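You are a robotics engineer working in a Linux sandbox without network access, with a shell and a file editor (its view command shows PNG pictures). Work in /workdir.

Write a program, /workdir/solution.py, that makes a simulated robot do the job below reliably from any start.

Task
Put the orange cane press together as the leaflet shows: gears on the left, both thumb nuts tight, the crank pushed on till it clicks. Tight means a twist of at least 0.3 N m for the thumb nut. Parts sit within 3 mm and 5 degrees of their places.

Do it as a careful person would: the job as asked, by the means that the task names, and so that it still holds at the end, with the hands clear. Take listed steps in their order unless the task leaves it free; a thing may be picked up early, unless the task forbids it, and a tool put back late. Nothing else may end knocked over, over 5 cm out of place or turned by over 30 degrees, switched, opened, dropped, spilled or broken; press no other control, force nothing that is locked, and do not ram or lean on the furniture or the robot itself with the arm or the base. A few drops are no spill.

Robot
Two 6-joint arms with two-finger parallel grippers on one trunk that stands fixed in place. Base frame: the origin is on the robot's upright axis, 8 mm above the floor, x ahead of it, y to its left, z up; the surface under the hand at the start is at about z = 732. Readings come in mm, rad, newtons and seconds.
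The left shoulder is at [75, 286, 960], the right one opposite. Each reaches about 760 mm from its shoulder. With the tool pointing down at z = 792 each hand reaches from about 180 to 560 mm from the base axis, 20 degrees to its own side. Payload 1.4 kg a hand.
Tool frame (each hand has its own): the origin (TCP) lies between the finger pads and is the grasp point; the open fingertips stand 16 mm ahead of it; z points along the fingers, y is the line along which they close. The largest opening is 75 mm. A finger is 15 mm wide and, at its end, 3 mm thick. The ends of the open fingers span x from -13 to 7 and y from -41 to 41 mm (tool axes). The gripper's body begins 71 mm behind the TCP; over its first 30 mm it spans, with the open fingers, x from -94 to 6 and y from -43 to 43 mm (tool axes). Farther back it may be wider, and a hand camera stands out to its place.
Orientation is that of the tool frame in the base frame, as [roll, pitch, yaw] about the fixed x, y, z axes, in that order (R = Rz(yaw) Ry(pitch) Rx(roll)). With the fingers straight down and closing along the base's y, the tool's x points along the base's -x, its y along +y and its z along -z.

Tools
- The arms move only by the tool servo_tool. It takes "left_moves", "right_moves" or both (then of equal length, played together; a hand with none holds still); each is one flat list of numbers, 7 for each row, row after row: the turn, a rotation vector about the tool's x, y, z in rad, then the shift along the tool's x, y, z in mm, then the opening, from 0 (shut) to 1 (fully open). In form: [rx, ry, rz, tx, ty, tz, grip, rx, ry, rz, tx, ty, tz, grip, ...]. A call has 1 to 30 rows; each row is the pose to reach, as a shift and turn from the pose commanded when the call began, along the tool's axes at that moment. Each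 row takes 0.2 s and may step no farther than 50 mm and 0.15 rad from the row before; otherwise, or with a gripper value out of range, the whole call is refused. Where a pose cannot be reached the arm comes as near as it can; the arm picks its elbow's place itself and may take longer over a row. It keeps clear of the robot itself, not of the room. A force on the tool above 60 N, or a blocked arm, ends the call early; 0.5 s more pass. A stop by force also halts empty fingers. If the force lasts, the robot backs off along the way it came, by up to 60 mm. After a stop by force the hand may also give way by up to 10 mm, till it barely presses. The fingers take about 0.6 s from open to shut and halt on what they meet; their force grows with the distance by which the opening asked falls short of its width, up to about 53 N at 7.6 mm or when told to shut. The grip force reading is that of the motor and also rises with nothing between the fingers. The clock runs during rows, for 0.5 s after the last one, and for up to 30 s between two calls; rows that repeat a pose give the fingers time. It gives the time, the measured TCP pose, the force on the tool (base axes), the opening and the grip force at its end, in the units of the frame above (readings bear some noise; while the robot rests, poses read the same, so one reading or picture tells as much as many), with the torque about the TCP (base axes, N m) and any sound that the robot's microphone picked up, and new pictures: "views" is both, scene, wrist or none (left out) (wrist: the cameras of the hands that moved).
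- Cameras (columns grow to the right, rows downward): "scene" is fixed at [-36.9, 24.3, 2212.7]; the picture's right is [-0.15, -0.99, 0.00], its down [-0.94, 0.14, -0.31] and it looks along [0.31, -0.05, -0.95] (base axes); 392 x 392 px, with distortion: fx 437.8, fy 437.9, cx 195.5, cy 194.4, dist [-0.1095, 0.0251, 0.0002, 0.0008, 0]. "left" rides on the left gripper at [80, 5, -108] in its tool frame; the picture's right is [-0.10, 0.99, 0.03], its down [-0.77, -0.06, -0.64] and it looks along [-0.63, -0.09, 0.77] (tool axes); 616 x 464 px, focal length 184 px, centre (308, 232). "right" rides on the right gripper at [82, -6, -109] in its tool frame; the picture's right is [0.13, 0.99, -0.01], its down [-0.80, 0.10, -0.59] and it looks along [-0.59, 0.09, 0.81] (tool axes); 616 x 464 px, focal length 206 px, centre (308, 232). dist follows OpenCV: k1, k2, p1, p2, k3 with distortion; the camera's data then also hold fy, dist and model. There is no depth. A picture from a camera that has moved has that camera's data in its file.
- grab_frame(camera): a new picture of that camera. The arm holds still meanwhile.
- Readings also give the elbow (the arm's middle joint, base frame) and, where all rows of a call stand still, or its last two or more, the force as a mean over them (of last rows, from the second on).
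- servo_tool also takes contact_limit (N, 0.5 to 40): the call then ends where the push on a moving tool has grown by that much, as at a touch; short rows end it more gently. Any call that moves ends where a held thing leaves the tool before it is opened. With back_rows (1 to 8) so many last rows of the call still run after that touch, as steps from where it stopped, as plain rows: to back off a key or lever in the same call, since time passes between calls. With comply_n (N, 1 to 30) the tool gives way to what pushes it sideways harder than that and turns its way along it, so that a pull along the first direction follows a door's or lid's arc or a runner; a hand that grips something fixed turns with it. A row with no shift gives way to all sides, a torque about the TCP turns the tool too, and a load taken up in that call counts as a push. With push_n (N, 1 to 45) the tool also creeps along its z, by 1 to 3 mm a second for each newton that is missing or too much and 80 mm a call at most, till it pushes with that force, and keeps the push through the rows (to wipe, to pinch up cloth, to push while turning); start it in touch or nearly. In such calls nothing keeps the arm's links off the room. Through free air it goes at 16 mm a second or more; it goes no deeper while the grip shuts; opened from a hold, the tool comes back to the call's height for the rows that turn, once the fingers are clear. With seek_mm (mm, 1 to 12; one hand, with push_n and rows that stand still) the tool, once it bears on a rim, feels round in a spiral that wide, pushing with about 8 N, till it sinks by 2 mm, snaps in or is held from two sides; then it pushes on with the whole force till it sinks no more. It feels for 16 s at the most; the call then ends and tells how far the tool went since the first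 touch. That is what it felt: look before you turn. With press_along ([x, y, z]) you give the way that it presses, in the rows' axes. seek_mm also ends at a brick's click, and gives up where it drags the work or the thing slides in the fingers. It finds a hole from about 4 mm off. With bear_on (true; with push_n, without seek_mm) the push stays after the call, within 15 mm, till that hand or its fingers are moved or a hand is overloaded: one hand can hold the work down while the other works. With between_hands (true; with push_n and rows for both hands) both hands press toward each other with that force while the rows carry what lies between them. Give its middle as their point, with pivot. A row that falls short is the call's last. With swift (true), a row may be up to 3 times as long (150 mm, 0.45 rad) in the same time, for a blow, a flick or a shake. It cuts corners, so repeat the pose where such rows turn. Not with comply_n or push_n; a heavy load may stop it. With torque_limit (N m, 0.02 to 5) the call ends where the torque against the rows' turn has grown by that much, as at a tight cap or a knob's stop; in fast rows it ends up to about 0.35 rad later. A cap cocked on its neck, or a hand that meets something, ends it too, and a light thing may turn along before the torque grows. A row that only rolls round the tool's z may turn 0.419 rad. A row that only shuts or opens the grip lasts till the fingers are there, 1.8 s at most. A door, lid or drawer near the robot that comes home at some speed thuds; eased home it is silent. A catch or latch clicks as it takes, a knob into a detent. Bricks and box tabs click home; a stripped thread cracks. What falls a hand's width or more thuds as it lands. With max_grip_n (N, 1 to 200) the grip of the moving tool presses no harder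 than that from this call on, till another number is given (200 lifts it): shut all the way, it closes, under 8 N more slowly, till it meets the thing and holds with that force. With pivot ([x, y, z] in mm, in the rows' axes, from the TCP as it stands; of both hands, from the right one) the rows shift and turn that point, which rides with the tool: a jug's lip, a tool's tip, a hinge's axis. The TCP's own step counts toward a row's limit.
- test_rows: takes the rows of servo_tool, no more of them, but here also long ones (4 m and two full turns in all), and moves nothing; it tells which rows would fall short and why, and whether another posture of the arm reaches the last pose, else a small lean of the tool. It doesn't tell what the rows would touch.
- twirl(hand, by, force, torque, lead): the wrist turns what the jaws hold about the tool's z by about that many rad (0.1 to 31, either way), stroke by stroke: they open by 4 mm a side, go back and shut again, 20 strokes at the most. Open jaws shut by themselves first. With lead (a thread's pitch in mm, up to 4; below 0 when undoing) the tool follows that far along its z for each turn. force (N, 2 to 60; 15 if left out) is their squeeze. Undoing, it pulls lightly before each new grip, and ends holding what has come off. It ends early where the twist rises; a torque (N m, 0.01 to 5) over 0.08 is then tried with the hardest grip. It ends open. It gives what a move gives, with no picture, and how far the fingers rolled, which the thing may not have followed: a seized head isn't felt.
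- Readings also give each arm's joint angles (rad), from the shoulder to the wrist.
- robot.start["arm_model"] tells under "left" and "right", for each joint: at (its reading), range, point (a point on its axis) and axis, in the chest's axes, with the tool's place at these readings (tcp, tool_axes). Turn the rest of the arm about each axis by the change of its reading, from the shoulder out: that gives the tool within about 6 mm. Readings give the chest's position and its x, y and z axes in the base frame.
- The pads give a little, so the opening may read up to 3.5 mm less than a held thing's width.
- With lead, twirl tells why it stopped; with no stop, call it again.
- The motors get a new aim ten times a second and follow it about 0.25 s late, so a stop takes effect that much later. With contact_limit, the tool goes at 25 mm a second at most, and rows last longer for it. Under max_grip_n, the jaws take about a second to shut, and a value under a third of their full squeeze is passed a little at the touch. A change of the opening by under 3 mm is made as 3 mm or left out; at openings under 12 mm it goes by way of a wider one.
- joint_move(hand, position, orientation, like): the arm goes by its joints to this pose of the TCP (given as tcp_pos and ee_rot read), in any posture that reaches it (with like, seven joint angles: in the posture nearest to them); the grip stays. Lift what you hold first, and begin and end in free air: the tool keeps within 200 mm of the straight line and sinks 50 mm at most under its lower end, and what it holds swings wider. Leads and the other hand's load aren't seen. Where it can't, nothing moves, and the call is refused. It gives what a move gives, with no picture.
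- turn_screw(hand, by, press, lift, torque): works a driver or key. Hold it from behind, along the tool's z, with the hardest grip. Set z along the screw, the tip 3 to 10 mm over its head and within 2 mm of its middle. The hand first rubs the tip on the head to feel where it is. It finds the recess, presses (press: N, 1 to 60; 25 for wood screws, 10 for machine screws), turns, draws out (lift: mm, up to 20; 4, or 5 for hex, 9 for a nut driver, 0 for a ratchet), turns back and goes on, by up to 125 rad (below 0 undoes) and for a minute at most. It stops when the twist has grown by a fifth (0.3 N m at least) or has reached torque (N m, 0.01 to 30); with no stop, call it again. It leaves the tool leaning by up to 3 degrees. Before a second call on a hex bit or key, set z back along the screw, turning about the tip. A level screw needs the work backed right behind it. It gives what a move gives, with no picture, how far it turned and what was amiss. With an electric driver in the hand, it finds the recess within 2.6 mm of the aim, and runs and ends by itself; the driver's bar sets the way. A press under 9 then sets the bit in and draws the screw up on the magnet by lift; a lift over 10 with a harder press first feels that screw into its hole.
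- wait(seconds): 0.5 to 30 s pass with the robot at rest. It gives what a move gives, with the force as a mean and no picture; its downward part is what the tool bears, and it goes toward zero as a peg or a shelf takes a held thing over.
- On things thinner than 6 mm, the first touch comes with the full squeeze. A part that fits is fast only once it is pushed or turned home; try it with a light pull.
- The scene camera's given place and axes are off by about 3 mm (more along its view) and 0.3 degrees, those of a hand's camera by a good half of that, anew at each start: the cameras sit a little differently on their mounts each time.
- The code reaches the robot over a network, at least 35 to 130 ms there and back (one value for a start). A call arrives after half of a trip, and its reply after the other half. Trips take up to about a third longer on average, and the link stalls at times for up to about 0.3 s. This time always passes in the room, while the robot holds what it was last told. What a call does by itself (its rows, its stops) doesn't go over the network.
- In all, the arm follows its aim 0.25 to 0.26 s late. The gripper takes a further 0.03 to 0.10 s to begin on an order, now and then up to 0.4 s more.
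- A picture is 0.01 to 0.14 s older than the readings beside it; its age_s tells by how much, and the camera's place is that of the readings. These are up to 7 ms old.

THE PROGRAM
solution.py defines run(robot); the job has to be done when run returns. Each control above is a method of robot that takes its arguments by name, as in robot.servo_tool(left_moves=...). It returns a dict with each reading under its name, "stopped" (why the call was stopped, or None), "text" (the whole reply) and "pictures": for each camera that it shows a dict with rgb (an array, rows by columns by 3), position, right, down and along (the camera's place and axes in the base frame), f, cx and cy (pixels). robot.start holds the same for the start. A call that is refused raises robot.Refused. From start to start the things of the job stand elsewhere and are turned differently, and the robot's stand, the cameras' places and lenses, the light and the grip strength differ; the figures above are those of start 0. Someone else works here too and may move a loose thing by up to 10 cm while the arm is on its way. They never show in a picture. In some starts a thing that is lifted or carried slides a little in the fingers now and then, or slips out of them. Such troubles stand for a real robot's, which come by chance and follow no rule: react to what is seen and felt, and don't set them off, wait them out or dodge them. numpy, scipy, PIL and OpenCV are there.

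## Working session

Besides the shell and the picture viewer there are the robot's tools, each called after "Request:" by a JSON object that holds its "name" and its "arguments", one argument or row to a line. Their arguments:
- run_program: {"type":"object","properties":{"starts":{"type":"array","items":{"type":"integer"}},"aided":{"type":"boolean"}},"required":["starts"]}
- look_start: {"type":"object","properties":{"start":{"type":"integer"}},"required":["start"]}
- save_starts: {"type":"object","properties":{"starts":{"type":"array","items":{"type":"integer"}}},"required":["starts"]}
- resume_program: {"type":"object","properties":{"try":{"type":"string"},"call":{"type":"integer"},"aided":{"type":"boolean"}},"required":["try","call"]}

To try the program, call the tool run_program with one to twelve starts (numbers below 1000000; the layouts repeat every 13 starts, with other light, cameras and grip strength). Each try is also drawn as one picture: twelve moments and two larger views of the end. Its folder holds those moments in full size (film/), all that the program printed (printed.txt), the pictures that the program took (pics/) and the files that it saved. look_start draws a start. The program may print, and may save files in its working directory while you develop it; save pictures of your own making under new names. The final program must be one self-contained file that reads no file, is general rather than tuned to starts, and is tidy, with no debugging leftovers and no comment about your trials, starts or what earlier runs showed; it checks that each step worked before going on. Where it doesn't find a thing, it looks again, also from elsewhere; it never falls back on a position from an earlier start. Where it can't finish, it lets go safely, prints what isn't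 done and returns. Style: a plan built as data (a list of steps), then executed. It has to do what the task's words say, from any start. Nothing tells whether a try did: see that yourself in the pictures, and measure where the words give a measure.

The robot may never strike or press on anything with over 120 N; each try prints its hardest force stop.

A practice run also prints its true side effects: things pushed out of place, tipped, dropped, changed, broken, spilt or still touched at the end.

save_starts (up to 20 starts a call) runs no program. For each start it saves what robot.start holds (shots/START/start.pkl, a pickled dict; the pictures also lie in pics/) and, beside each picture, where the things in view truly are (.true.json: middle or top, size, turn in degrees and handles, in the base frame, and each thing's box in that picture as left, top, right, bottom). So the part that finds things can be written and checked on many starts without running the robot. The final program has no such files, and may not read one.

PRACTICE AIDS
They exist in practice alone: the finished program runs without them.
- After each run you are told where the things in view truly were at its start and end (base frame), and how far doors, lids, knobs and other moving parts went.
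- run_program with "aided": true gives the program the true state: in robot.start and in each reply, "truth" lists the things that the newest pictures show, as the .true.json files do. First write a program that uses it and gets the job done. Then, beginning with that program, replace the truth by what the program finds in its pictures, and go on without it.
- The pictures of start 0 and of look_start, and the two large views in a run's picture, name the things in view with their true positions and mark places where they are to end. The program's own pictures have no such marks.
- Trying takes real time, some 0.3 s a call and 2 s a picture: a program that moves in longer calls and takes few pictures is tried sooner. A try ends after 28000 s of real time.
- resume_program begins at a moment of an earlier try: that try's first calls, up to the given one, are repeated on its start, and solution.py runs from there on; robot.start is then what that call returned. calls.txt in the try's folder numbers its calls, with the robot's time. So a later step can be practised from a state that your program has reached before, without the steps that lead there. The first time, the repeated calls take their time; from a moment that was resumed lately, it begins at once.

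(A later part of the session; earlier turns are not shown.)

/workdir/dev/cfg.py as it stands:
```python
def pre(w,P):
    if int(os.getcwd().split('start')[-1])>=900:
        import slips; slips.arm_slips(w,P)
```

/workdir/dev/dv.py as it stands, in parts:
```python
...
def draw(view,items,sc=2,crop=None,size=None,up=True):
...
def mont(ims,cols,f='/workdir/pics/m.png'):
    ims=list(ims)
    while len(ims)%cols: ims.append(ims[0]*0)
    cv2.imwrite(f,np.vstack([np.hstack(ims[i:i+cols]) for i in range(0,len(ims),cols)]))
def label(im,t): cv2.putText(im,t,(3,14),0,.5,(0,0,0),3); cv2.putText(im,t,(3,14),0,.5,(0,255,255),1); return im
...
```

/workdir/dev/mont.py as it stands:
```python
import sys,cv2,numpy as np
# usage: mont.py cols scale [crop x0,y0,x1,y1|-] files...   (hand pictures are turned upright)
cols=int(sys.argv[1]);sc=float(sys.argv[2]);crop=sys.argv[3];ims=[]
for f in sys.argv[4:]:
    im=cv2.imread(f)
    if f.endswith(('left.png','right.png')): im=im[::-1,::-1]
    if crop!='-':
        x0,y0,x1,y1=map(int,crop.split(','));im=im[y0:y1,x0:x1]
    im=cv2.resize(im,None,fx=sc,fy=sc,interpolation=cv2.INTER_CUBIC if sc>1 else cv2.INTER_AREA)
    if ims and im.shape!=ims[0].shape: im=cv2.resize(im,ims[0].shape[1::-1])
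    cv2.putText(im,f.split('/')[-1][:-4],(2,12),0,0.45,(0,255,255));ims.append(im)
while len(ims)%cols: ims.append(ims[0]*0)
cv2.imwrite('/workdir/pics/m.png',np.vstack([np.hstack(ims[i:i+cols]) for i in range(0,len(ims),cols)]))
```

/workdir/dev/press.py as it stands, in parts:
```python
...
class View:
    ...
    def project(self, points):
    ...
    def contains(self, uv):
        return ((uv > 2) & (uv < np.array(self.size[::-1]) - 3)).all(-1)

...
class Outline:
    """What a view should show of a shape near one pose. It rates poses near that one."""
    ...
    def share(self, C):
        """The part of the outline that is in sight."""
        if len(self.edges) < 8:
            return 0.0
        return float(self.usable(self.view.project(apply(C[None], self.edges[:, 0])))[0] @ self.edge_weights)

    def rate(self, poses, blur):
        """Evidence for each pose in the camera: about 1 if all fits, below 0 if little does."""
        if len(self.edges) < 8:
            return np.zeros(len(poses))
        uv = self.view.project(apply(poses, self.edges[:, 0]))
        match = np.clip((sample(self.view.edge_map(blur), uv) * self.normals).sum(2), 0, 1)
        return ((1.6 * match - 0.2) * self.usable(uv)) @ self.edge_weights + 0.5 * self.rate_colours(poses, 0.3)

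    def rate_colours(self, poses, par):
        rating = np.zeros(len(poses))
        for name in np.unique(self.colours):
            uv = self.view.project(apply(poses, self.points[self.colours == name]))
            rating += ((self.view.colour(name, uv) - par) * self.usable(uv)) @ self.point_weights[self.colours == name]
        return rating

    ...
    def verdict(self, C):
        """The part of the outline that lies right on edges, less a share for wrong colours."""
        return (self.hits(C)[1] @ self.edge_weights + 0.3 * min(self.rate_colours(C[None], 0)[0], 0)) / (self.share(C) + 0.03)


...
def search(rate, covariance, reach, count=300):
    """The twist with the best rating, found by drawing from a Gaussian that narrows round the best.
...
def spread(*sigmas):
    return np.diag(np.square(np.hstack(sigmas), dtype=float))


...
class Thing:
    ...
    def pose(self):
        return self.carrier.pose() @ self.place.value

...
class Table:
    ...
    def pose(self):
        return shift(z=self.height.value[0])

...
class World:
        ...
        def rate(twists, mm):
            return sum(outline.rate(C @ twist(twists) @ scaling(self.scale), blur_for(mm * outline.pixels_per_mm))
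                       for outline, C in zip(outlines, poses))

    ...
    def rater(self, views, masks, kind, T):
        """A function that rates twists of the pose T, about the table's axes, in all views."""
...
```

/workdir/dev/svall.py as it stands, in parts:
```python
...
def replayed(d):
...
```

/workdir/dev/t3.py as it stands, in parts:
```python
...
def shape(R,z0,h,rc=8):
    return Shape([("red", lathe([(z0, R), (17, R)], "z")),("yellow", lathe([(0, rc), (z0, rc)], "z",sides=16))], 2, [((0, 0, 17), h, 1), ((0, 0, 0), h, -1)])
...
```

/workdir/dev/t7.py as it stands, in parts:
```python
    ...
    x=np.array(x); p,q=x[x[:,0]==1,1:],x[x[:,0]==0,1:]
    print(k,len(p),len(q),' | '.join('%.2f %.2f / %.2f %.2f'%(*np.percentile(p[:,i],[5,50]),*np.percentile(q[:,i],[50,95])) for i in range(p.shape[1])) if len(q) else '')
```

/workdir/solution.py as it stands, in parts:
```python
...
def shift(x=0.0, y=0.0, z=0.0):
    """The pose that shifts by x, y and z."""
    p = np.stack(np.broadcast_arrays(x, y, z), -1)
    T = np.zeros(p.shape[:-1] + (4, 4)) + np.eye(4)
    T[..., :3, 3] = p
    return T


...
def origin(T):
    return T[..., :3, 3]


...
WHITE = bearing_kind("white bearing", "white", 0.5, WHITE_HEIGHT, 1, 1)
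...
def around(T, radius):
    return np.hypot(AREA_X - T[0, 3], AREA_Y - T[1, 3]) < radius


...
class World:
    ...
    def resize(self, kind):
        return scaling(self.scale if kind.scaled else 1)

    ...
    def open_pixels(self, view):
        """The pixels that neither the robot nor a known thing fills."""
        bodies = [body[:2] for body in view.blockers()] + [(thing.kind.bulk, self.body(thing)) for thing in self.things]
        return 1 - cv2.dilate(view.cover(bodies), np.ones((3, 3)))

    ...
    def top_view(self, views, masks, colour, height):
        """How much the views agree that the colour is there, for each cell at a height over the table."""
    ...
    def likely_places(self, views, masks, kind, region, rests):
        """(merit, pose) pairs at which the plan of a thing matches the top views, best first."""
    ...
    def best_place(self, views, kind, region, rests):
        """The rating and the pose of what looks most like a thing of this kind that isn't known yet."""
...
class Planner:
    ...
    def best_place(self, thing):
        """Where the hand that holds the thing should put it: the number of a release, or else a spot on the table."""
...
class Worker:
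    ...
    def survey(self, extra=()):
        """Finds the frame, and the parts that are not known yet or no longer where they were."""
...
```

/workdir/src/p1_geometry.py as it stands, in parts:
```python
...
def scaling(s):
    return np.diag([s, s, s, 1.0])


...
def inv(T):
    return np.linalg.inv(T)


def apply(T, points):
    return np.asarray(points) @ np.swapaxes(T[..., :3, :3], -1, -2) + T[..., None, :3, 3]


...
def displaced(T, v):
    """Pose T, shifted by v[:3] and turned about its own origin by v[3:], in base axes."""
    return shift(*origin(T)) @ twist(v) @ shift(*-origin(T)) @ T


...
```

View /workdir/pics/m.png

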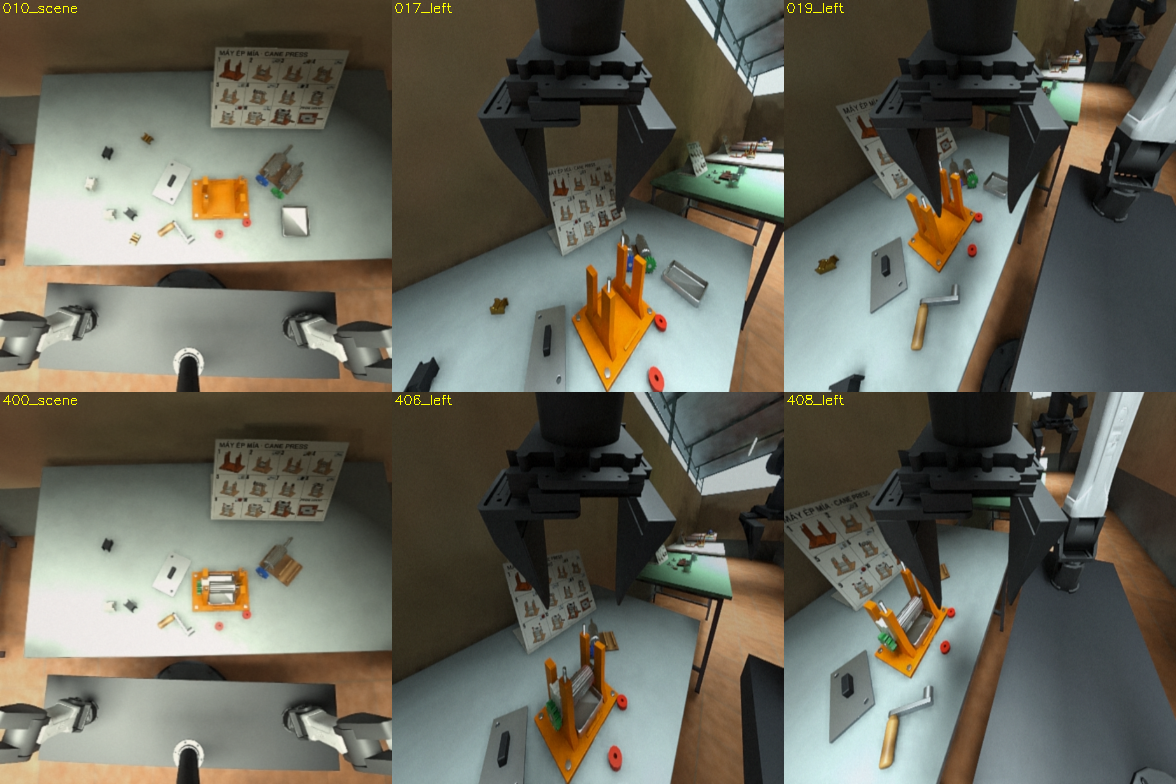

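```bash
cd /workdir/runs/056_start302/pics && python3 /workdir/dev/mont.py 3 0.75 - 012_left.png 015_left.png 402_left.png 404_left.png 423_left.png 425_left.png; cd /workdir; sed -n 20,80p dev/dv.py; cat src/p4_things.py | sed -n 1,103p
```

```text
    while len(ims)%cols: ims.append(ims[0]*0)
    cv2.imwrite(f,np.vstack([np.hstack(ims[i:i+cols]) for i in range(0,len(ims),cols)]))
def label(im,t): cv2.putText(im,t,(3,14),0,.5,(0,0,0),3); cv2.putText(im,t,(3,14),0,.5,(0,255,255),1); return im
def centre(w,t): return apply(w.body(t),[t.kind.shape.centre])[0]
def terr(w,t,truth):
    c=centre(w,t); m=[x for x in truth if t.kind.name in x['name']]
    if not m: return None,None
    x=min(m,key=lambda x:norm(c-x['centre'])); return c-x['centre'],(heading(t.pose())/DEG-x['yaw']+45)%90-45

class Pk(pickle.Pickler):
    def persistent_id(s,o):
        if isinstance(o,Kind): return o.name
        if isinstance(o,types.SimpleNamespace) or type(o).__name__=='Proxy': return 'robot'
def save(o,f): Pk(open(f,'wb')).dump(o)
def load(f,robot=None):
    u=pickle.Unpickler(open(f,'rb')); K={k.name:k for k in vars(press).values() if isinstance(k,Kind)}; K['robot']=robot
    class U(pickle.Unpickler):
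        def persistent_load(s,n): return K[n]
    o=U(open(f,'rb')).load(); w=o[0] if isinstance(o,tuple) else o; W=getattr(w,'world',w)
    if not hasattr(W.arms[0],'partner'):
        W.arms[0].partner,W.arms[1].partner=W.arms[::-1]
        for a in W.arms: a.tried=[]
        for t in W.things: t.home=t.grip=None
        if W is not w: w.out=[w.busy] if w.busy else []
    if not hasattr(W,'trust'): W.trust=np.ones(AREA_X.shape)
    for t in W.things:
        if not hasattr(t,'doubt'): t.doubt=-40*t.pose()[2,2]
        if not hasattr(t,'amiss'): t.amiss=False; t.overshoot=0.
        if not hasattr(t,'refits'): t.refits=0; t.last_hold=None
    return o
def loadpic(f):
    import json
    d=json.load(open(f[:-4]+'.json')); d['rgb']=np.ascontiguousarray(cv2.imread(f)[...,::-1]); return d

def heading(T):
    return math.atan2(T[1, 0], T[0, 0])
# ----------------------------------------------------------------------------- kinds of things

PAD = 8
LEANS = np.arange(-55, 56, 5) * DEG
ALL_ROUND = np.r_[LEANS, np.arange(60, 301, 10) * DEG]
ANY_TURN = np.arange(0, 360, 15) * DEG


def grips(point, closing, width, leans=LEANS, cost=0.0, half=(0, 0, 0)):
    """(tool pose, width, cost) for each lean about the y of `closing`, with the camera on either side.

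    The middle of the pads lies at the point, or by `half` out from it towards the hand.
    """
    poses = closing @ turn("y", leans) @ POINTING_DOWN
    poses = shift(*(point - poses[:, :3, 2] * half).T) @ poses @ shift(z=-PAD)
    return [(T @ turn("z", flip), width, cost) for T in poses for flip in (0, math.pi)]


ALONG_Y, ALONG_X = np.eye(4), turn("z", math.pi / 2)


@dataclass(eq=False)
class Kind:
    """`bulk` is the shape to keep clear of and `period` the range of turns on the table that look different.

    `rests` are the usual ways to lie there and `falls` the others. Let go within `tip` of one, the thing drops into it.
    It can be gripped as if it were turned by any of the `turns`: being round, or since the fingers square it up.
    Turned over by `flip`, it looks nearly the same but does not fit.
    """
    name: str
    shape: Shape
    grips: list = ()
    bulk: Shape = None
    period: float = math.pi
    rests: tuple = (np.eye(4),)
    falls: tuple = ()
    tip: float = 0.0
    flip: np.ndarray = None
    turns: tuple = (0,)
    turn_cost: float = 12.0
    scaled: bool = True
    weight: float = 0.2
    balance: tuple = (0, 0, 10)

    def __post_init__(self):
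        self.bulk = self.bulk or self.shape


def bearing_kind(name, colour, weight, height, cradle_up, cradle_down):
    middle = np.array([0, 0, height / 2])
    holds = (grips(middle, ALONG_Y, 25, ALL_ROUND, 0.3, (10, 0, max(height / 2 - 10.5, 2.5)))
             + grips(middle, ALONG_Y, 25, ALL_ROUND, 0.0, (5, 0, max(height / 2 - 16, 0.5)))
             + grips(middle, ALONG_X, 40, ALL_ROUND, 2.0, (0, 0, max(height / 2 - 14, 1.5))))
    falls = [shift(z=12.5) @ turn("x", side * math.pi / 2) @ shift(*-middle) for side in (1, -1)]
    falls += [shift(z=20) @ turn("y", side * math.pi / 2) @ shift(*-middle) for side in (1, -1)]
    flip = shift(z=height) @ turn("y", math.pi) if cradle_up != cradle_down else None
    falls += [flip] * (flip is not None)
    return Kind(name, bearing_shape(colour, height, cradle_up, cradle_down), holds, dark_shape(6, box(20, 12.5, (0, height))),
                falls=tuple(falls), tip=0.5 * math.atan2(25, height), flip=flip, turns=np.arange(-28, 29, 14) * DEG, weight=weight)


def roller_kind(colour, end):
    holds = [grip for roll in (-15, -8, 0, 8, 15) for y, cost in ((-14, 0.8), (6, 0.0), (24, 0.5)) for grip in
             grips((0, y, 0), turn("y", roll * DEG) @ ALONG_X, 44, LEANS[1::2], cost + (roll / 10)**2, abs(roll) / 6)]
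    holds += grips((0, 80.5, 0), ALONG_Y, 12, LEANS[1::2], 6.0, 16.5)
    bulk = dark_shape(8, *(lathe([(a, r), (b, r)], "y", sides=8) for a, b, r in ((-44, 44, 23), (-end, 75, 6.5), (74, 87, 27))))
    return Kind(colour + " gear roller", Shape(roller_solids(colour, end), 3), holds, bulk, 2 * math.pi,
                (shift(z=REST_AXIS),), (shift(z=23.5),), weight=4.8, balance=(0, 6, 0))


def pan_kind():
    holds = [grip for side in (-1, 1) for along in (-15, 0, 15) for grip in
             grips((side * 54, along, 16.5), ALONG_X, 2, cost=abs(along) / 40) + grips((along, side * 46, 16.5), ALONG_Y, 2, cost=abs(along) / 40)]
    return Kind("juice pan", pan_shape(), holds, weight=1.6)


def plate_kind():
    holds = [grip for y in (-13, 0, 13) for grip in grips((0, y, 19.5), ALONG_X, 15.5, cost=abs(y) / 8)]
    return Kind("top plate", plate_shape(), holds + grips((0, 0, 20.5), ALONG_Y, 43, cost=1.0), weight=2.0)


def nut_kind():
    holds = grips((0, 0, 9.5), ALONG_Y, NUT_WIDTH, ALL_ROUND, half=(1, 0, 3.5))
    falls = (shift(z=NUT_HEIGHT) @ turn("y", math.pi), *(shift(-side * 10, 0, NUT_WIDTH / 2) @ turn("y", side * math.pi / 2) for side in (1, -1)))
    return Kind("thumb nut", nut_shape(), holds, falls=falls, tip=22 * DEG, flip=shift(z=NUT_HEIGHT + 5) @ turn("y", math.pi),
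                turns=ANY_TURN[:12], turn_cost=0.0)


def crank_kind():
    holds = [grip for z, cost in ((-23, 0.0), (-30, 0.8), (-45, 2.5)) for grip in grips((0, -24, z), ALONG_Y, 8, np.arange(0, 360, 7.5) * DEG, cost)]
    rests = tuple(shift(z=12) @ turn("y", side * math.pi / 2) for side in (1, -1))
    return Kind("crank", crank_shape(), holds, None, 2 * math.pi, rests, weight=1.5, balance=(0, -28, -36))


FRAME = Kind("frame", frame_shape())
LEAFLET = Kind("leaflet", Shape([("print", prism([(-95, 0), (53, 265), (96, 0)], "y", (-210, 210)))], 8), scaled=False)
REST = Kind("roller rest", Shape(rest_solids(), 3), scaled=False)
GREEN, BLUE = roller_kind("green", GREEN_END), roller_kind("blue", BLUE_END)
PAN, PLATE, NUT, CRANK = pan_kind(), plate_kind(), nut_kind(), crank_kind()
BRASS = bearing_kind("brass bearing", "yellow", 1.0, BRASS_HEIGHT, 1, 0)
WHITE = bearing_kind("white bearing", "white", 0.5, WHITE_HEIGHT, 1, 1)
BLACK = bearing_kind("black bearing", "dark", 0.4, BLACK_HEIGHT, 0, 1)
ON_THE_TABLE = (NUT, NUT, PLATE, GREEN, BLUE, PAN, BLACK, BLACK, CRANK, BRASS, BRASS, WHITE, WHITE)
```

View /workdir/pics/m.png

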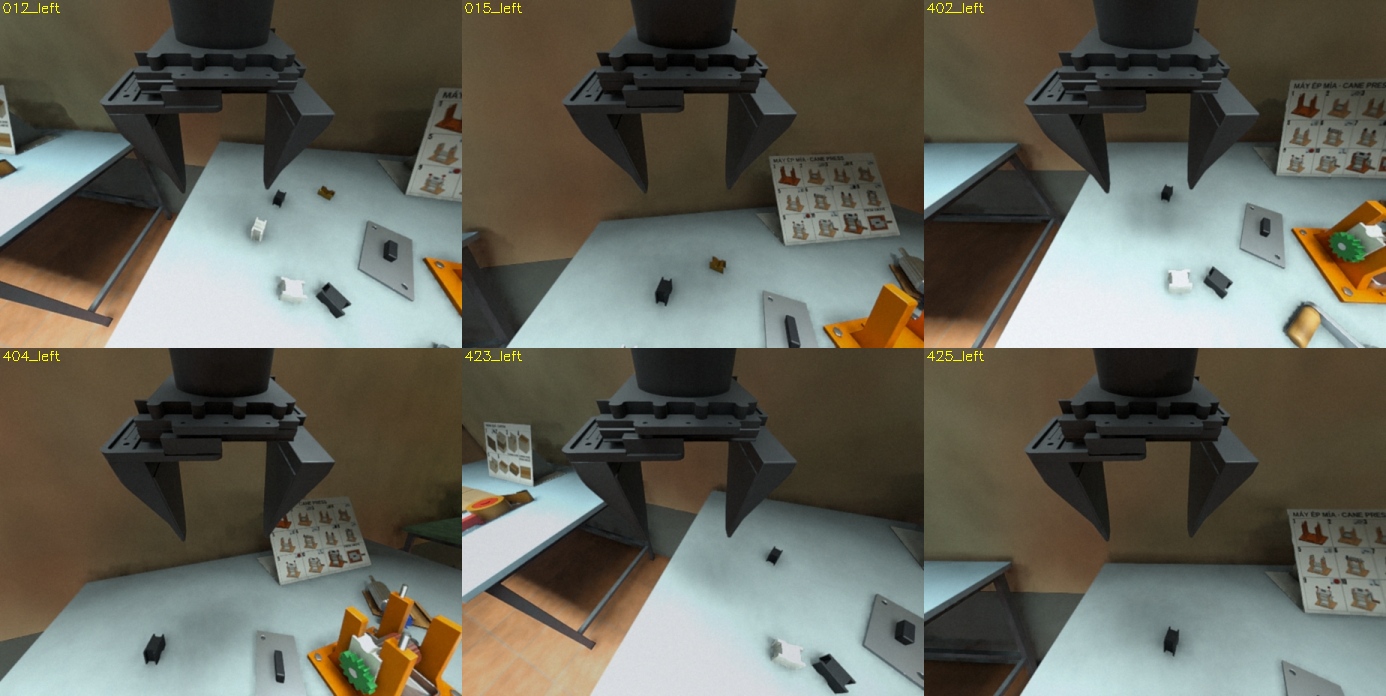

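```bash
cd /workdir && sed -n 30,90p dev/harness.py
```

```text
    trace(Hand,'weigh',lambda r,h,*a:h.weight and f'{h.weight:.2f} +-{h.weight_variance**.5:.2f} F{h.force.round()}')
    def fg(r,h,wp,*a,**k):
        if sys._getframe(2).f_code.co_name in('slide',): return 'off '+str((difference(h.pose(),h.pose(wp[-1]))*np.repeat([1,1/DEG],3)).round(1))+f' F{h.force.round()}'
    trace(Hand,'feel',lambda r,h,p:f'{r} off '+str((difference(h.pose(),p[-1])*np.repeat([1,1/DEG],3)).round(1))+f' F{h.force.round()}')
    if cfg.get('GLIDES'): trace(Hand,'glide',fg)
    trace(Hand,'play',lambda r,h,*a,**k:P.A.append((P.n,h.side,h.aim,h.q,h.force,h.moment,h.width,h.drag.copy())))
    trace(Planner,'best_grip',lambda r,p,t,*a,**k:r and f'{r[0].side} at {origin(t.pose()).round()} turn {heading(inv(t.pose())@r[1]@inv(r[2]))/DEG:.0f} tilt {math.acos(-r[1][2,2])/DEG:.0f}')
    trace(Planner,'best_pull',lambda r,p,t:f'!! PULL {r[0].side} {origin(t.pose())[:2].round()} by {r[2][:2].round()} tilt {math.acos(-r[1][2,2])/DEG:.0f}')
    trace(Worker,'drag',lambda r,w,t,*a:f'!! to {origin(t.pose())[:2].round()}')
    trace(Hand,'push',lambda r,h,f,p:f'{norm(f):.0f} F{h.force.round()}')
    wl=Worker.way_left
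    def way_left(w,t,s):
        r=wl(w,t,s); f=sys._getframe(1)
        if f.f_code.co_name=='enter' and P.swung==P.n: P.swung=0; print(f'  depth {s.entry-r:.1f}',t.carrier.force)
        elif f.f_code.co_name in('lower_in','push_on'): print(f'  left {r:.1f}')
        return r
    Worker.way_left=way_left
    trace(Hand,'swing',lambda r,h,t:setattr(P,'swung',P.n))
    def fc(r,w,t,s):
        W=w.world; m=[x for x in P.truth or () if t.kind.name in x['name']]; x=m and min(m,key=lambda x:norm(centre(W,t)-x['centre']))
        return f"off {(difference(P.loc,W.sized(s.seat))*np.repeat([1,1/DEG],3)).round(1)} "+(f"truth {x['centre']} {x['yaw']} {x['tilt']}" if x else '')
    for s in PLAN:
        if s.finish is Worker.check_seat: s.finish=lambda w,t,s:w.check_seat(t,s)
    trace(Worker,'check_seat',fc)
    def fl(r,w,v,t,*a): P.loc=t.place.value; return t.carrier is w.frame and f'{r:.2f}'
    trace(World,'locate',fl)
    trace(Worker,'survey',lambda r,w,*a:f'scale {w.world.scale:.3f} {origin(w.world.frame.pose()).round()} '+' '.join(t.kind.name[:5]+str(origin(t.pose()).round().astype(int)[:2]) for t in w.world.loose_things()))
    ob=World.observe; P.A=[]; os.makedirs('ov',exist_ok=True)
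    def observe(w,v,t,*a,**k):
        b=inv(w.frame.pose())@t.pose(); r=ob(w,v,t,*a,**k); who=sys._getframe(1).f_code.co_name
        if t is w.frame:
            if r>getattr(v,'fr',9)+.035 and r>.43: print(f'  [{P.n}] REFRAME {v.fr:.2f} -> {r:.2f}')
            v.fr=max(r,getattr(v,'fr',-1))
        P.rs.append(r)
        if who not in("look","survey","best_fit","rating") and not (a and a[0]==np.inf) and not who.startswith("<"):
            d=difference(inv(w.frame.pose())@t.pose(),b)*np.repeat([1,1/DEG],3); R=lambda x:'-' if x is None else '%.2f'%x
            print(f'  [{P.n}] {who} {R(r)} frame {R(getattr(v,"fr",None))} moved {d.round(1)}'+(' true '+str((-terr(w,t,P.truth)[0]+origin(w.frame.pose())).round(1)) if P.truth and terr(w,t,P.truth)[0] is not None else ''))
            cv2.imwrite(f'ov/{P.n}.jpg',label(draw(v,[(x.kind.shape,w.body(x),w.blockers(v,x)) for x in [t]+[x for x in w.things if x is w.frame or x.carrier is w.frame and x is not t]],3,crop=60,size=(520,520)),f'{P.n} {who} {R(r)}'))
        return r
    World.observe=observe
    tr=World.track
    def track(w,views,t,*a):
        b=inv(w.frame.pose())@t.pose(); P.rs=[]; r=tr(w,views,t,*a); d=difference(inv(w.frame.pose())@t.pose(),b)*np.repeat([1,1/DEG],3)
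        m=[x for x in P.truth or () if t.kind.name in x['name']]; x=m and min(m,key=lambda x:norm(centre(w,t)-x['centre']))
        print(f'  [{P.n}] track',*(round(100*x) for x in P.rs),'fr',*(round(100*getattr(v,'fr',0)) for v in views),f'moved {d.round(1)}'+(f" true {(x['centre']-centre(w,t)+origin(w.frame.pose())).round(1)} tilt {math.acos(min(1,t.pose()[2,2]))/DEG:.1f}/{x['tilt']}" if x else ''))
        for k,v in enumerate(views): cv2.imwrite(f'ov/{P.n+1-len(views)+k}.jpg',label(draw(v,[(x.kind.shape,w.body(x),w.blockers(v,x)) for x in [t]+[x for x in w.things if x is w.frame or x.carrier is w.frame and x is not t]],3,crop=45,size=(520,520)),f'{P.n+1-len(views)+k}'))
        return r
    World.track=track
def run(robot):
    sys.stdout=open('log.txt','w',buffering=1); cfg={}; exec(open('/workdir/dev/cfg.py').read(),globals(),cfg); P=Proxy(robot); install(P,cfg); t0=time.process_time()
    adv=Worker.advance; print(' ',os.getcwd())
    def advance(w,step,planner):
        P.k=getattr(P,'k',0)+1 if getattr(P,'last',-9)>=P.n-1 else 0; P.last=P.n
        if P.k>30: raise RuntimeError('stuck')
        save((w,PLAN.index(step),P.n),f's{P.n}.pkl'); print(f'[{P.n}] {step.title} t={P.clock:.0f} cpu={time.process_time()-t0:.0f}'); return adv(w,step,planner)
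    Worker.advance=advance
    try:
        if cfg.get('RESUME'): w,first,P.n=load('/workdir/runs/'+cfg['RESUME'],P)
        else: w,first=Worker(P),0; w.begin()
        if 'pre' in cfg: cfg['pre'](w,P)
        for i in cfg.get('STEPS',range(99)):
```

```bash
cd /workdir && sed -n 90,120p dev/harness.py; cp solution.py dev/solution_056.py; printf "import sys; sys.path.insert(0,'/workdir/dev')\nfrom harness import run\n" > solution.py; cat > dev/cfg.py <<'E'
STEPS=[]
def pre(w,P):
    for _ in range(3): w.survey()
E
```

```text
        for i in cfg.get('STEPS',range(99)):
            if first<=i<len(PLAN) and not w.carry_out(PLAN[i]): print('GAVE UP'); break
        if 'STEPS' not in cfg: w.park()
        save((w,i+1 if 'i' in dir() else first,P.n),f's{P.n}.pkl'); print('END',P.n,P.clock,round(time.process_time()-t0),'MB',__import__('resource').getrusage(0).ru_maxrss//1024)
        if 'post' in cfg: cfg['post'](w,P)
    except Exception: traceback.print_exc(file=sys.stdout)
    pickle.dump((P.L,P.A),open('L.pkl','wb'))
```

Request:
{"name": "run_program", "arguments": {
  "starts": [302],
  "aided": true
}}

```text
start 302: the program ran to its end; ended at 146 s after 68 calls; force stops 0; side effects: none; picture: runs/057_start302/film.png
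truly, at the start (base frame, mm): juice pan middle [394.0, -353.0, 749.0], turned -89.0 degrees; brass bearing middle [683.0, 176.0, 748.0], turned 147.0 degrees; brass bearing middle [315.0, 195.0, 748.0], turned -114.0 degrees; white bearing middle [499.0, 360.0, 760.0], turned 79.0 degrees; white bearing middle [393.0, 287.0, 760.0], turned -175.0 degrees; black bearing middle [621.0, 315.0, 754.0], turned -108.0 degrees; black bearing middle [400.0, 215.0, 754.0], turned -39.0 degrees; green gear roller middle [542.0, -333.0, 770.0], turned -68.0 degrees; blue gear roller middle [596.0, -289.0, 770.0], turned -52.0 degrees; top plate middle [524.0, 78.0, 752.0], turned -25.0 degrees; thumb nut middle [342.0, -91.0, 745.0], turned 83.0 degrees; thumb nut middle [384.0, -185.0, 745.0], turned 97.0 degrees; press crank middle [331.0, 56.0, 749.0], turned 37.0 degrees; roller rest middle [569.0, -311.0, 745.0], turned -39.0 degrees; press leaflet middle [840.0, -264.0, 870.0], turned -89.0 degrees
truly, at the end (base frame, mm): juice pan middle [394.0, -353.0, 749.0], turned -89.0 degrees; brass bearing middle [683.0, 176.0, 748.0], turned 147.0 degrees; brass bearing middle [315.0, 195.0, 748.0], turned -114.0 degrees; white bearing middle [499.0, 360.0, 760.0], turned 79.0 degrees; white bearing middle [393.0, 287.0, 760.0], turned -175.0 degrees; black bearing middle [621.0, 315.0, 754.0], turned -108.0 degrees; black bearing middle [400.0, 215.0, 754.0], turned -39.0 degrees; green gear roller middle [542.0, -333.0, 770.0], turned -68.0 degrees; blue gear roller middle [596.0, -289.0, 770.0], turned -52.0 degrees; top plate middle [524.0, 78.0, 752.0], turned -25.0 degrees; thumb nut middle [342.0, -91.0, 745.0], turned 83.0 degrees; thumb nut middle [384.0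, -185.0, 745.0], turned 97.0 degrees; press crank middle [331.0, 56.0, 749.0], turned 37.0 degrees
```

```bash
cd /workdir && cp dev/solution_056.py solution.py; cat runs/057_start302/log.txt | cut -c1-400; cd dev; cat > w1.py <<'E'
from svall import *
w,truth=replayed('/workdir/runs/'+sys.argv[1]); W=w.world; w.survey()
views=w.views; masks=[W.open_pixels(v) for v in views]
def show(a,t): return label(np.ascontiguousarray(np.dstack([np.clip(255*a,0,255).astype(np.uint8)]*3)[::-1,::-1]),t)
ims=[show(W.table_top*W.trust,'top'),show(W.top_view(views,masks,'table',0),'table'),show(W.top_view(views,masks,'other',20),'other'),show(W.top_view(views,masks,'white',20),'white')]
for v in (views[0],views[-1]):
    for c in('table','white'): 
        m=v.colour_maps[c]/255.
        ims.append(show(cv2.resize(m[::-1,::-1] if v.distortion is not None else m,ims[0].shape[1::-1]),c))
mont(ims,4)
for m,T in W.likely_places(views,masks,WHITE,W.table_top*W.trust,WHITE.rests)[:5]: print(m,origin(T))
print(W.best_place(views,WHITE,around(shift(393,287),40),WHITE.rests))
E
python3 w1.py 057_start302
```

```text
  /workdir/runs/057_start302
  [7-28] survey scale 0.974 [ 474. -104.  739.] thumb[350 -99] thumb[ 390 -194] top p[536  65] green[ 549 -350] blue [ 595 -299] juice[ 395 -362] black[640 299] black[417 205] crank[340 -10] brass[699 159] brass[331 187] white[519 347]
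  [28-49] survey scale 0.974 [ 475. -106.  738.] thumb[ 351 -100] thumb[ 390 -196] top p[537  63] green[ 548 -353] blue [ 594 -302] juice[ 394 -363] black[642 297] black[418 203] crank[340 -11] brass[700 156] brass[332 186] white[521 345]
  [49-68] survey scale 0.975 [ 475. -108.  737.] thumb[ 351 -101] thumb[ 390 -197] top p[538  62] green[ 547 -354] blue [ 593 -303] juice[ 394 -364] black[643 295] black[419 202] crank[340 -12] brass[701 154] brass[333 185] white[523 344]
END 68 146.1 34 MB 407
0.36985080880082116 [416. 272.   0.]
0.36510428620738467 [416. 268.   0.]
0.3486823032977184 [416. 268.   0.]
0.3463717836455632 [416. 268.   0.]
0.329357234758061 [416. 268.   0.]
(np.float64(0.10865687762893765), array([[  0.05,   1.  ,  -0.  , 411.79],
       [ -1.  ,   0.05,   0.  , 275.62],
       [  0.  ,   0.  ,   1.  ,  -0.  ],
       [  0.  ,   0.  ,   0.  ,   1.  ]]))
```

View /workdir/pics/m.png

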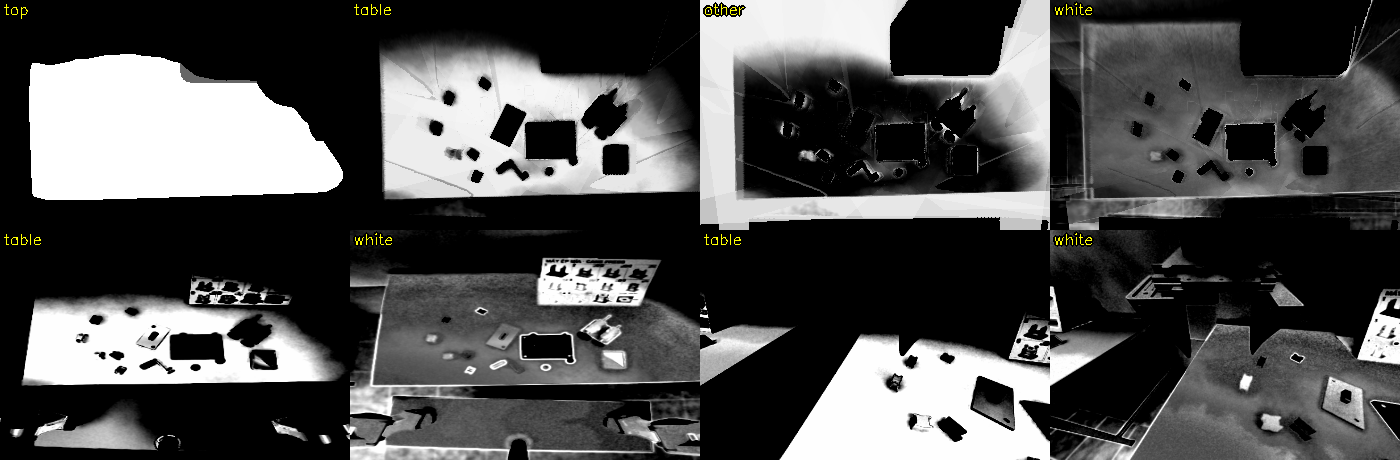

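```bash
cd /workdir/runs/056_start302/pics && python3 /workdir/dev/mont.py 3 0.75 - 605_left.png 730_left.png 752_right.png 898_right.png 983_left.png 1008_left.png
```

```text
(no output)
```

View /workdir/pics/m.png

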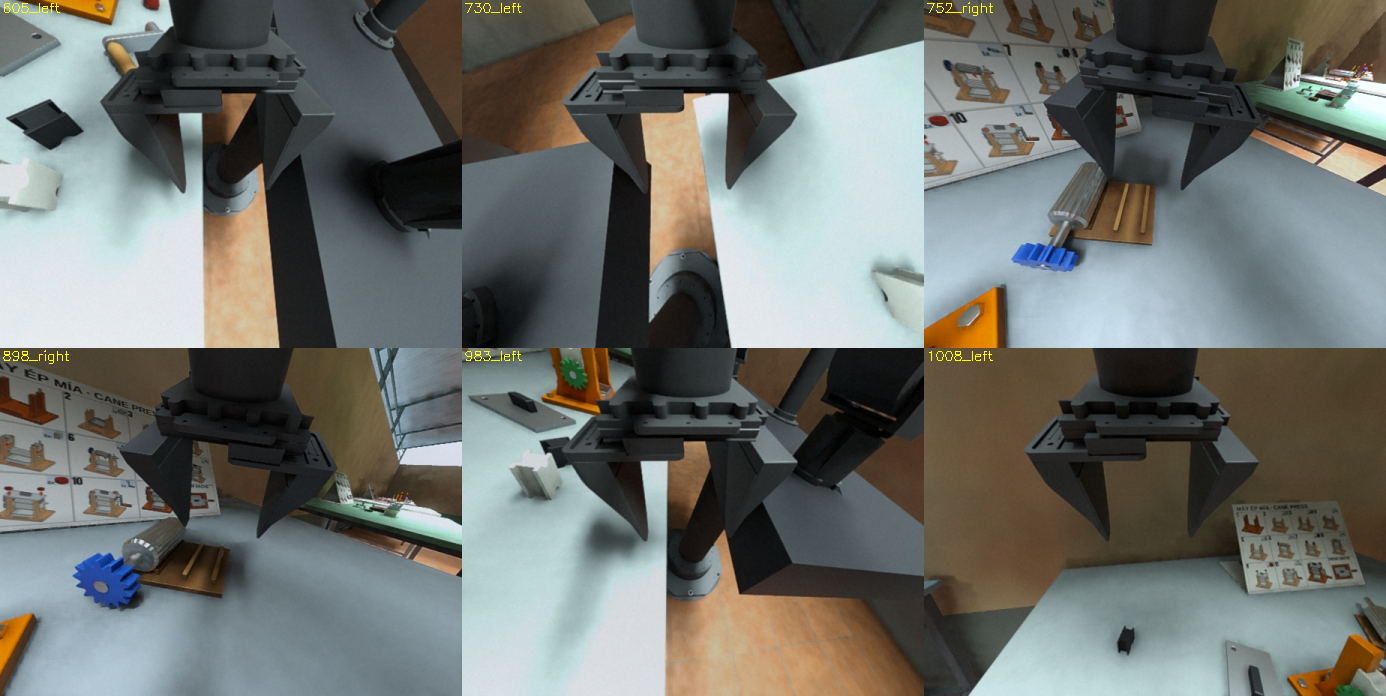

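```bash
cd /workdir/dev; cat > w2.py <<'E'
from svall import *
w,truth=replayed('/workdir/runs/'+sys.argv[1]); W=w.world; w.survey()
views=w.views; masks=[W.open_pixels(v) for v in views]
r,T=W.best_place(views,WHITE,around(shift(410,275),30),WHITE.rests); ims=[]
for k,(v,m) in enumerate(zip(views,masks)):
    C=inv(v.pose())@W.table.pose()@T@W.resize(WHITE); mid=apply(C,[WHITE.shape.centre])
    if mid[0,2]>50 and v.contains(v.project(mid))[0]:
        o=Outline(v,WHITE.shape,C,(),100,m)
        rr=W.rater([v],[m],WHITE,T); tw=search(rr,spread(5,5,0,0,0,.3),30,300); T2=displaced(T,tw); C2=inv(v.pose())@W.table.pose()@T2@W.resize(WHITE); o2=Outline(v,WHITE.shape,C2,(),100,m)
        print(k,'px/mm %.2f share %.2f rate %.2f col %.2f verdict %.2f grain %.2f'%(o.pixels_per_mm,o.share(C),o.rate(C[None],1)[0],o.rate_colours(C[None],.3)[0],o.verdict(C),v.grain),'own best',tw.round(2),'%.2f %.2f'%(o2.rate(C2[None],1)[0],o2.verdict(C2)))
        ims.append(label(draw(v,[(WHITE.shape,W.table.pose()@T2@W.resize(WHITE))],6,crop=15,size=(330,330)),str(k)))
        ims.append(label(draw(v,[(WHITE.shape,W.table.pose()@T2@W.resize(WHITE)@shift(z=20)@scaling(.01))],6,crop=35,size=(330,330)),str(k)))
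mont(ims,4)
E
python3 w2.py 057_start302
```

```text
0 px/mm 0.29 share 1.00 rate -0.12 col -0.11 verdict 0.15 grain 1.10 own best [-0.54 -5.81  0.    0.    0.    0.14] -0.07 0.22
1 px/mm 0.33 share 1.00 rate -0.25 col -0.70 verdict 0.13 grain 1.13 own best [ 9.2   0.12  0.   -0.    0.   -0.47] -0.15 0.14
2 px/mm 0.40 share 0.99 rate -0.23 col -0.53 verdict 0.16 grain 1.24 own best [ 4.2  -3.8  -0.    0.    0.   -0.31] -0.16 0.19
8 px/mm 0.73 share 1.00 rate 0.18 col 0.14 verdict 0.36 grain 1.19 own best [ 0.22  0.13 -0.    0.    0.    0.05] 0.19 0.34
```

View /workdir/pics/m.png

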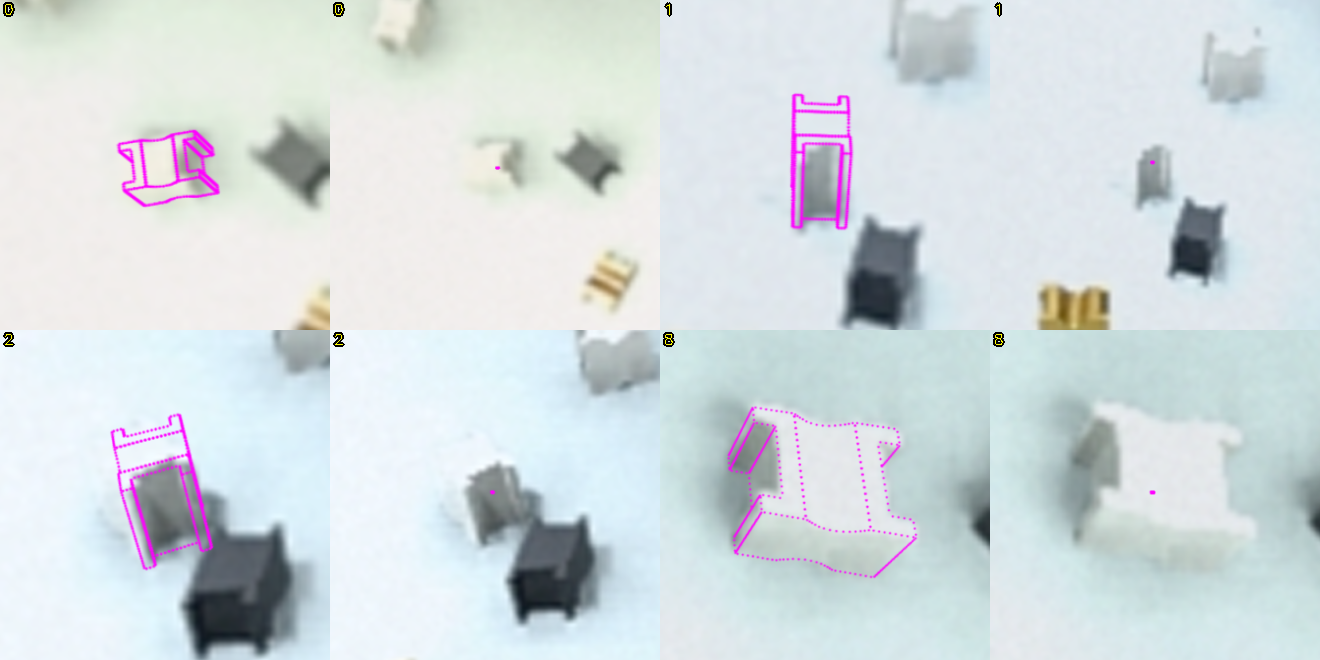

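```bash
cd /workdir; cat src/p7_hand.py; grep -n -B1 -A12 "^def stance" src/*.py; grep -n "PARKED =" src/*.py
```

```text
# ------------------------------------------------------------------------------- moving a hand

FULL_OPENING = 75
LIGHT_TOUCH = 11
MOST_BEND = 0.475
LEVERS = np.array([450, 450, 350, 250, 200, 130])
STIFFNESS = 1000 * np.array([80, 80, 80, 10, 10, 10])
ROWS_LATE = np.array([0.3, 0.3, 0.3, 1, 1, 1])
USUAL_DRAG = DEG * np.array([[-0.45, -1.25, -0.9, -0.72, -0.6, -0.6], [0.36, 1.15, 1.1, 0.65, 0.52, 0.52]])
SCATTER, LAST_SCATTER = DEG * np.array([[0.05, 0.08, 0.1, 0.07, 0.05, 0.05], [0, 0.05, 0.4, 0.1, 0.05, 0]])
JOINT_SETS = np.array(list(itertools.product((0.0, 1.0), repeat=6)))[1:]


class Setback(Exception):
    """Something did not go as meant; the step goes on from how things are now."""


def tolerance(x, y, z, degrees):
    return np.r_[x, y, z, np.ones(3) * degrees * DEG]


def paced(waypoints, mm):
    """Rows along joint waypoints that start and end gently, about `mm` apart."""
    q = np.array(waypoints)
    along = np.r_[0, np.cumsum(norm(np.diff(q, axis=0) * LEVERS))]
    at = along[-1] * (1 - np.cos(np.linspace(0, math.pi, math.ceil(along[-1] / mm) + 2)[1:])) / 2
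    return np.stack([np.interp(at, along, joint) for joint in q.T], 1)


def subdivided(side, q, longest):
    """The rows after the first, cut up where they are more than so many plain rows long, and the pieces of each."""
    T = forward(side, q)
    steps = difference(T[1:], T[:-1])
    pieces = 1 + (np.maximum(norm(steps[:, :3]) / 45, norm(steps[:, 3:]) / 0.14) / longest).astype(int)
    return np.vstack([np.linspace(a, b, n + 1)[1:] for a, b, n in zip(q, q[1:], pieces)]), pieces


class Hand(Arm):
    """Drives an arm. A joint stirs only once its aim leads by its drag (backwards, forwards).

    That drag and the `weight` of the load, which hangs at `load_point` in the tool frame, are learnt.
    Tool poses that were `tried` in a step are shunned for the rest of it.
    """

    def __init__(self, robot, side, belief):
        super().__init__(side, belief, robot.start, robot.start["pictures"][side])
        self.robot, self.aim, self.opening = robot, self.q, self.width
        self.drag, self.clicks, self.torque = USUAL_DRAG.copy(), 0, np.zeros(3)
        self.tried = []
        self.bear(0.0)

    def bear(self, weight, point=(0, 0, 0)):
        self.weight, self.weight_variance, self.load_point = weight, (0.5 * weight)**2, shift(*point)

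    def picture(self):
        return self.robot.grab_frame(camera=self.side)["pictures"][self.side]

    def rest_here(self):
        """Sets the aim to where the arm is, so that it is known again. An elbow that is stretched out is bent a little."""
        short = max(STRETCHED + 0.2 - self.q[2], 0)
        self.aim = self.q + short * np.array([0, -0.6, 1, -0.4, 0, 0])
        T = forward(self.side, self.aim)
        with contextlib.suppress(self.robot.Refused):
            self.take(self.robot.joint_move(hand=self.side, position=origin(T).tolist(), like=np.insert(self.aim, 2, 0).tolist(),
                                            orientation=Rotation.from_matrix(T[:3, :3]).as_euler("xyz").tolist()))

    def play(self, aims, openings=None, **limits):
        """Plays rows of joint aims and openings in mm. Tells whether they ran through without meeting a limit."""
        aims = np.clip(aims, np.maximum(JOINT_LOW, (-9, -9, STRETCHED + 0.15, -9, -9, -9)), JOINT_HIGH)
        aims, pieces = subdivided(self.side, np.vstack([self.aim, aims]), 1 if limits else 3)
        openings = np.repeat(np.clip(self.opening if openings is None else openings, 0 * pieces, FULL_OPENING), pieces)
        for first in range(0, len(aims), 30):
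            chunk, grip = aims[first:first + 30], openings[first:first + 30]
            rows = untwist(inv(forward(self.side, self.aim)) @ forward(self.side, chunk))
            moves = np.c_[rows[:, 3:], rows[:, :3], grip / FULL_OPENING].ravel().tolist()
            reply = self.robot.servo_tool(**{self.side + "_moves": moves}, **(limits or {"swift": True}))
            self.take(reply)
            self.aim, self.opening, self.torque = chunk[-1], grip[-1], reply[self.side + "_moment"]
            self.clicks += bool(re.search("heard.*(snap|click)", reply["text"]))
            if reply["stopped"] or "out of reach" in reply["text"]:
                self.partner.take(reply)
                self.partner.rest_here()
                self.rest_here()
                slipped = "left the tool" in reply["text"]
                if slipped and self.opening:
                    done = first + norm(chunk - self.q).argmin()
                    return self.play(aims[done:], openings[done:], **limits)
                if limits and not slipped:
                    return False
                raise Setback(f"the {self.side} arm stopped short: {reply['stopped'] or 'out of reach'}")
        return True

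    def bend(self, q, force, point):
        """The lead of the aims at which a point that rides with the tool exerts a force."""
        return force @ jacobian(self.side, q, point)[:3] / STIFFNESS

    def band(self, q):
        """The leads between which the joints stick. Their drag grows as the arm reaches out."""
        growth = 1 + np.array([0, 0.5, 0.3, 0.45, 0, 0]) * (gravity_load(q)[1] - 0.95)
        return self.drag * growth + self.bend(q, self.weight * Z, self.load_point)

    def lead(self, q, direction=0.0):
        """How far the aims should lead for joints that move this way (-1 to 1)."""
        back, forth = self.band(q)
        return (back + forth) / 2 + 0.46 * (forth - back) * direction

    def grip(self, opening):
        self.play([self.q + self.lead(self.q)] * 3, opening)

    def release(self, spare):
        """Opens the fingers by that much, and takes the aims back just as the load goes."""
        laden = self.q + self.lead(self.q)
        self.bear(0.0)
        self.play([laden] + [self.q + self.lead(self.q)] * 3, self.width + spare)

    def aims(self, path):
        steps = np.diff([self.q, *path, path[-1]], axis=0)
        leads = [self.lead(q, np.tanh(step / (0.005 * DEG))) for q, step in zip(path, steps)]
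        return path + leads + ROWS_LATE * np.vstack([(steps[:-2] + steps[1:-1]) / 2, np.zeros(6)])

    def glide(self, waypoints, mm=35, opening=None, **limits):
        self.drag = (self.drag + USUAL_DRAG) / 2
        self.play(self.aims(paced([self.q, *waypoints], mm)), opening, **limits)

    def weigh(self, before):
        """Learns the weight of the load from how the joints trail after a move through free air."""
        moved = np.abs(self.q - before) > DEG
        surplus = (self.aim - self.q - self.lead(self.q, 1.08 * np.sign(self.q - before)))[moved]
        slope = self.bend(self.q, Z, self.load_point)[moved]
        self.weight_variance /= 1 + self.weight_variance * slope @ slope / (0.3 * DEG)**2
        self.weight += self.weight_variance * slope @ surplus / (0.3 * DEG)**2

    def line(self, *poses):
        """Joint waypoints for straight ways between tool poses."""
        return list(self.joints(np.vstack([between(A, B, 8) for A, B in zip(poses, poses[1:])])))

    def slide(self, *poses, mm=12):
        self.glide(self.line(self.pose(), *poses), mm)

    def feel(self, poses):
        """Follows tool poses row by row, but stops at a light touch."""
        return self.play(self.aims(self.joints(np.array(poses))), contact_limit=LIGHT_TOUCH)

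    def rub(self, poses, press, **limits):
        """Follows tool poses while the fingertips press down."""
        path = self.joints(np.vstack([poses, poses[-1:]]))
        return self.play(self.aims(path) + [self.bend(q, -press * Z, shift(z=PAD)) for q in path], **limits)

    def rake(self, tool, way, press):
        """Brings the fingertips down to a tool pose, draws them along a way and lifts them."""
        self.feel(between(self.pose(), tool, 4))
        self.rub(np.vstack([[tool] * 3, between(tool, raised(tool, way), 5)]), press)
        self.slide(raised(tool, way + 50 * Z))

    def push(self, force, point):
        """Exerts a force, and no torque, at a point that rides with the tool."""
        way = np.linalg.solve(jacobian(self.side, self.q, point), np.r_[force, 0, 0, 0])
        bend = self.bend(self.q, force, point)
        self.play([self.q + self.lead(self.q, np.tanh(600 * way)) + bend / max(1, np.abs(bend).max() / MOST_BEND)] * 3)

    def arc(self, direction, point):
        """The one of the two shoulder joints that moves a point most nearly this way, as joint turns and way for each mm."""
        motion = jacobian(self.side, self.q, point)[:3, :2].T
        joint = np.abs(unit(motion) @ direction).argmax()
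        return np.eye(6)[joint] / (motion[joint] @ direction), motion[joint] / (motion[joint] @ direction)

    def swing(self, turns):
        """Turns joints slowly while the others stick, which is the truest move the arm can make."""
        return self.play(self.aims(np.linspace(self.q, self.q + turns, 9)[1:]), contact_limit=LIGHT_TOUCH)

    def pulse(self, turns):
        """Turns some joints a little by a short push past their drag."""
        q, direction = self.q, np.sign(turns)
        which, yielding = ((direction > 0).astype(int), np.arange(6)), np.array([0.6, 1.3, 1.2, 0.8, 0.5, 0.5])
        push = q + np.where(direction, self.band(q)[which] + turns / yielding, self.lead(q))
        self.play([push, push, q + turns + self.lead(q)])
        gone = (self.q - q) * direction
        missing = (np.abs(turns) - gone) / yielding * np.where(gone > 0.04 * DEG, 0.6, 1.0)
        self.drag[which] += direction * np.clip(missing, -0.4 * DEG, 0.3 * DEG)

    def settle(self, goal, within, point=np.eye(4), axes=np.eye(4), tries=8):
        """Brings a frame that rides with the tool to a goal, within a tolerance along the given axes."""
        weigh, drag = np.kron(np.eye(2), inv(axes[:3, :3])) / within[:, None], self.drag.copy()
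        for left in range(tries, -1, -1):
            error = weigh @ difference(goal, self.pose() @ point)
            miss = np.abs(error).max()
            if miss < 1 or not left:
                self.drag = self.drag if miss < 2 else (self.drag + 2 * drag) / 3
                return miss
            J = weigh @ jacobian(self.side, self.q, point)
            used = J.T * JOINT_SETS[:, :, None]
            turns = np.linalg.solve(used @ used.swapaxes(1, 2) + spread(0.15 * norm(J.T)), used @ error[:, None])[..., 0]
            scatter = JOINT_SETS * norm(J.T) * np.hypot(SCATTER + LAST_SCATTER / left**2, 0.15 * turns)
            self.pulse(np.clip(turns[np.hypot(norm(turns @ J.T - error), norm(scatter)).argmin()], -2 * DEG, 2 * DEG))
src/p8_planner.py-10-
src/p8_planner.py:11:def stance(side, inwards, radius, height, tilt):
src/p8_planner.py-12-    """Joint angles for a tool place that is given round the arm's own base, in degrees and mm."""
src/p8_planner.py-13-    azimuth = SIDES[side] * inwards * DEG
src/p8_planner.py-14-    x, y, _ = arm_base(side) + radius * turn("z", azimuth)[:3, 0]
src/p8_planner.py-15-    return inverse(side, tool_pose((x, y, height), azimuth, tilt * DEG))
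src/p8_planner.py-16-
src/p8_planner.py-17-
src/p8_planner.py-18-def gap(a, A, b, B):
src/p8_planner.py-19-    """The clearance between two shapes at their poses, up to FAR."""
src/p8_planner.py-20-    least = FAR
src/p8_planner.py-21-    for shape, other, T in ((a, b, inv(B) @ A), (b, a, inv(A) @ B)):
src/p8_planner.py-22-        points = apply(T, shape.skin)
src/p8_planner.py-23-        points = points[((points > other.low - FAR) & (points < other.high + FAR)).all(1)]
src/p8_planner.py:7:PARKED = (-70, 290, 1040, 15)
```

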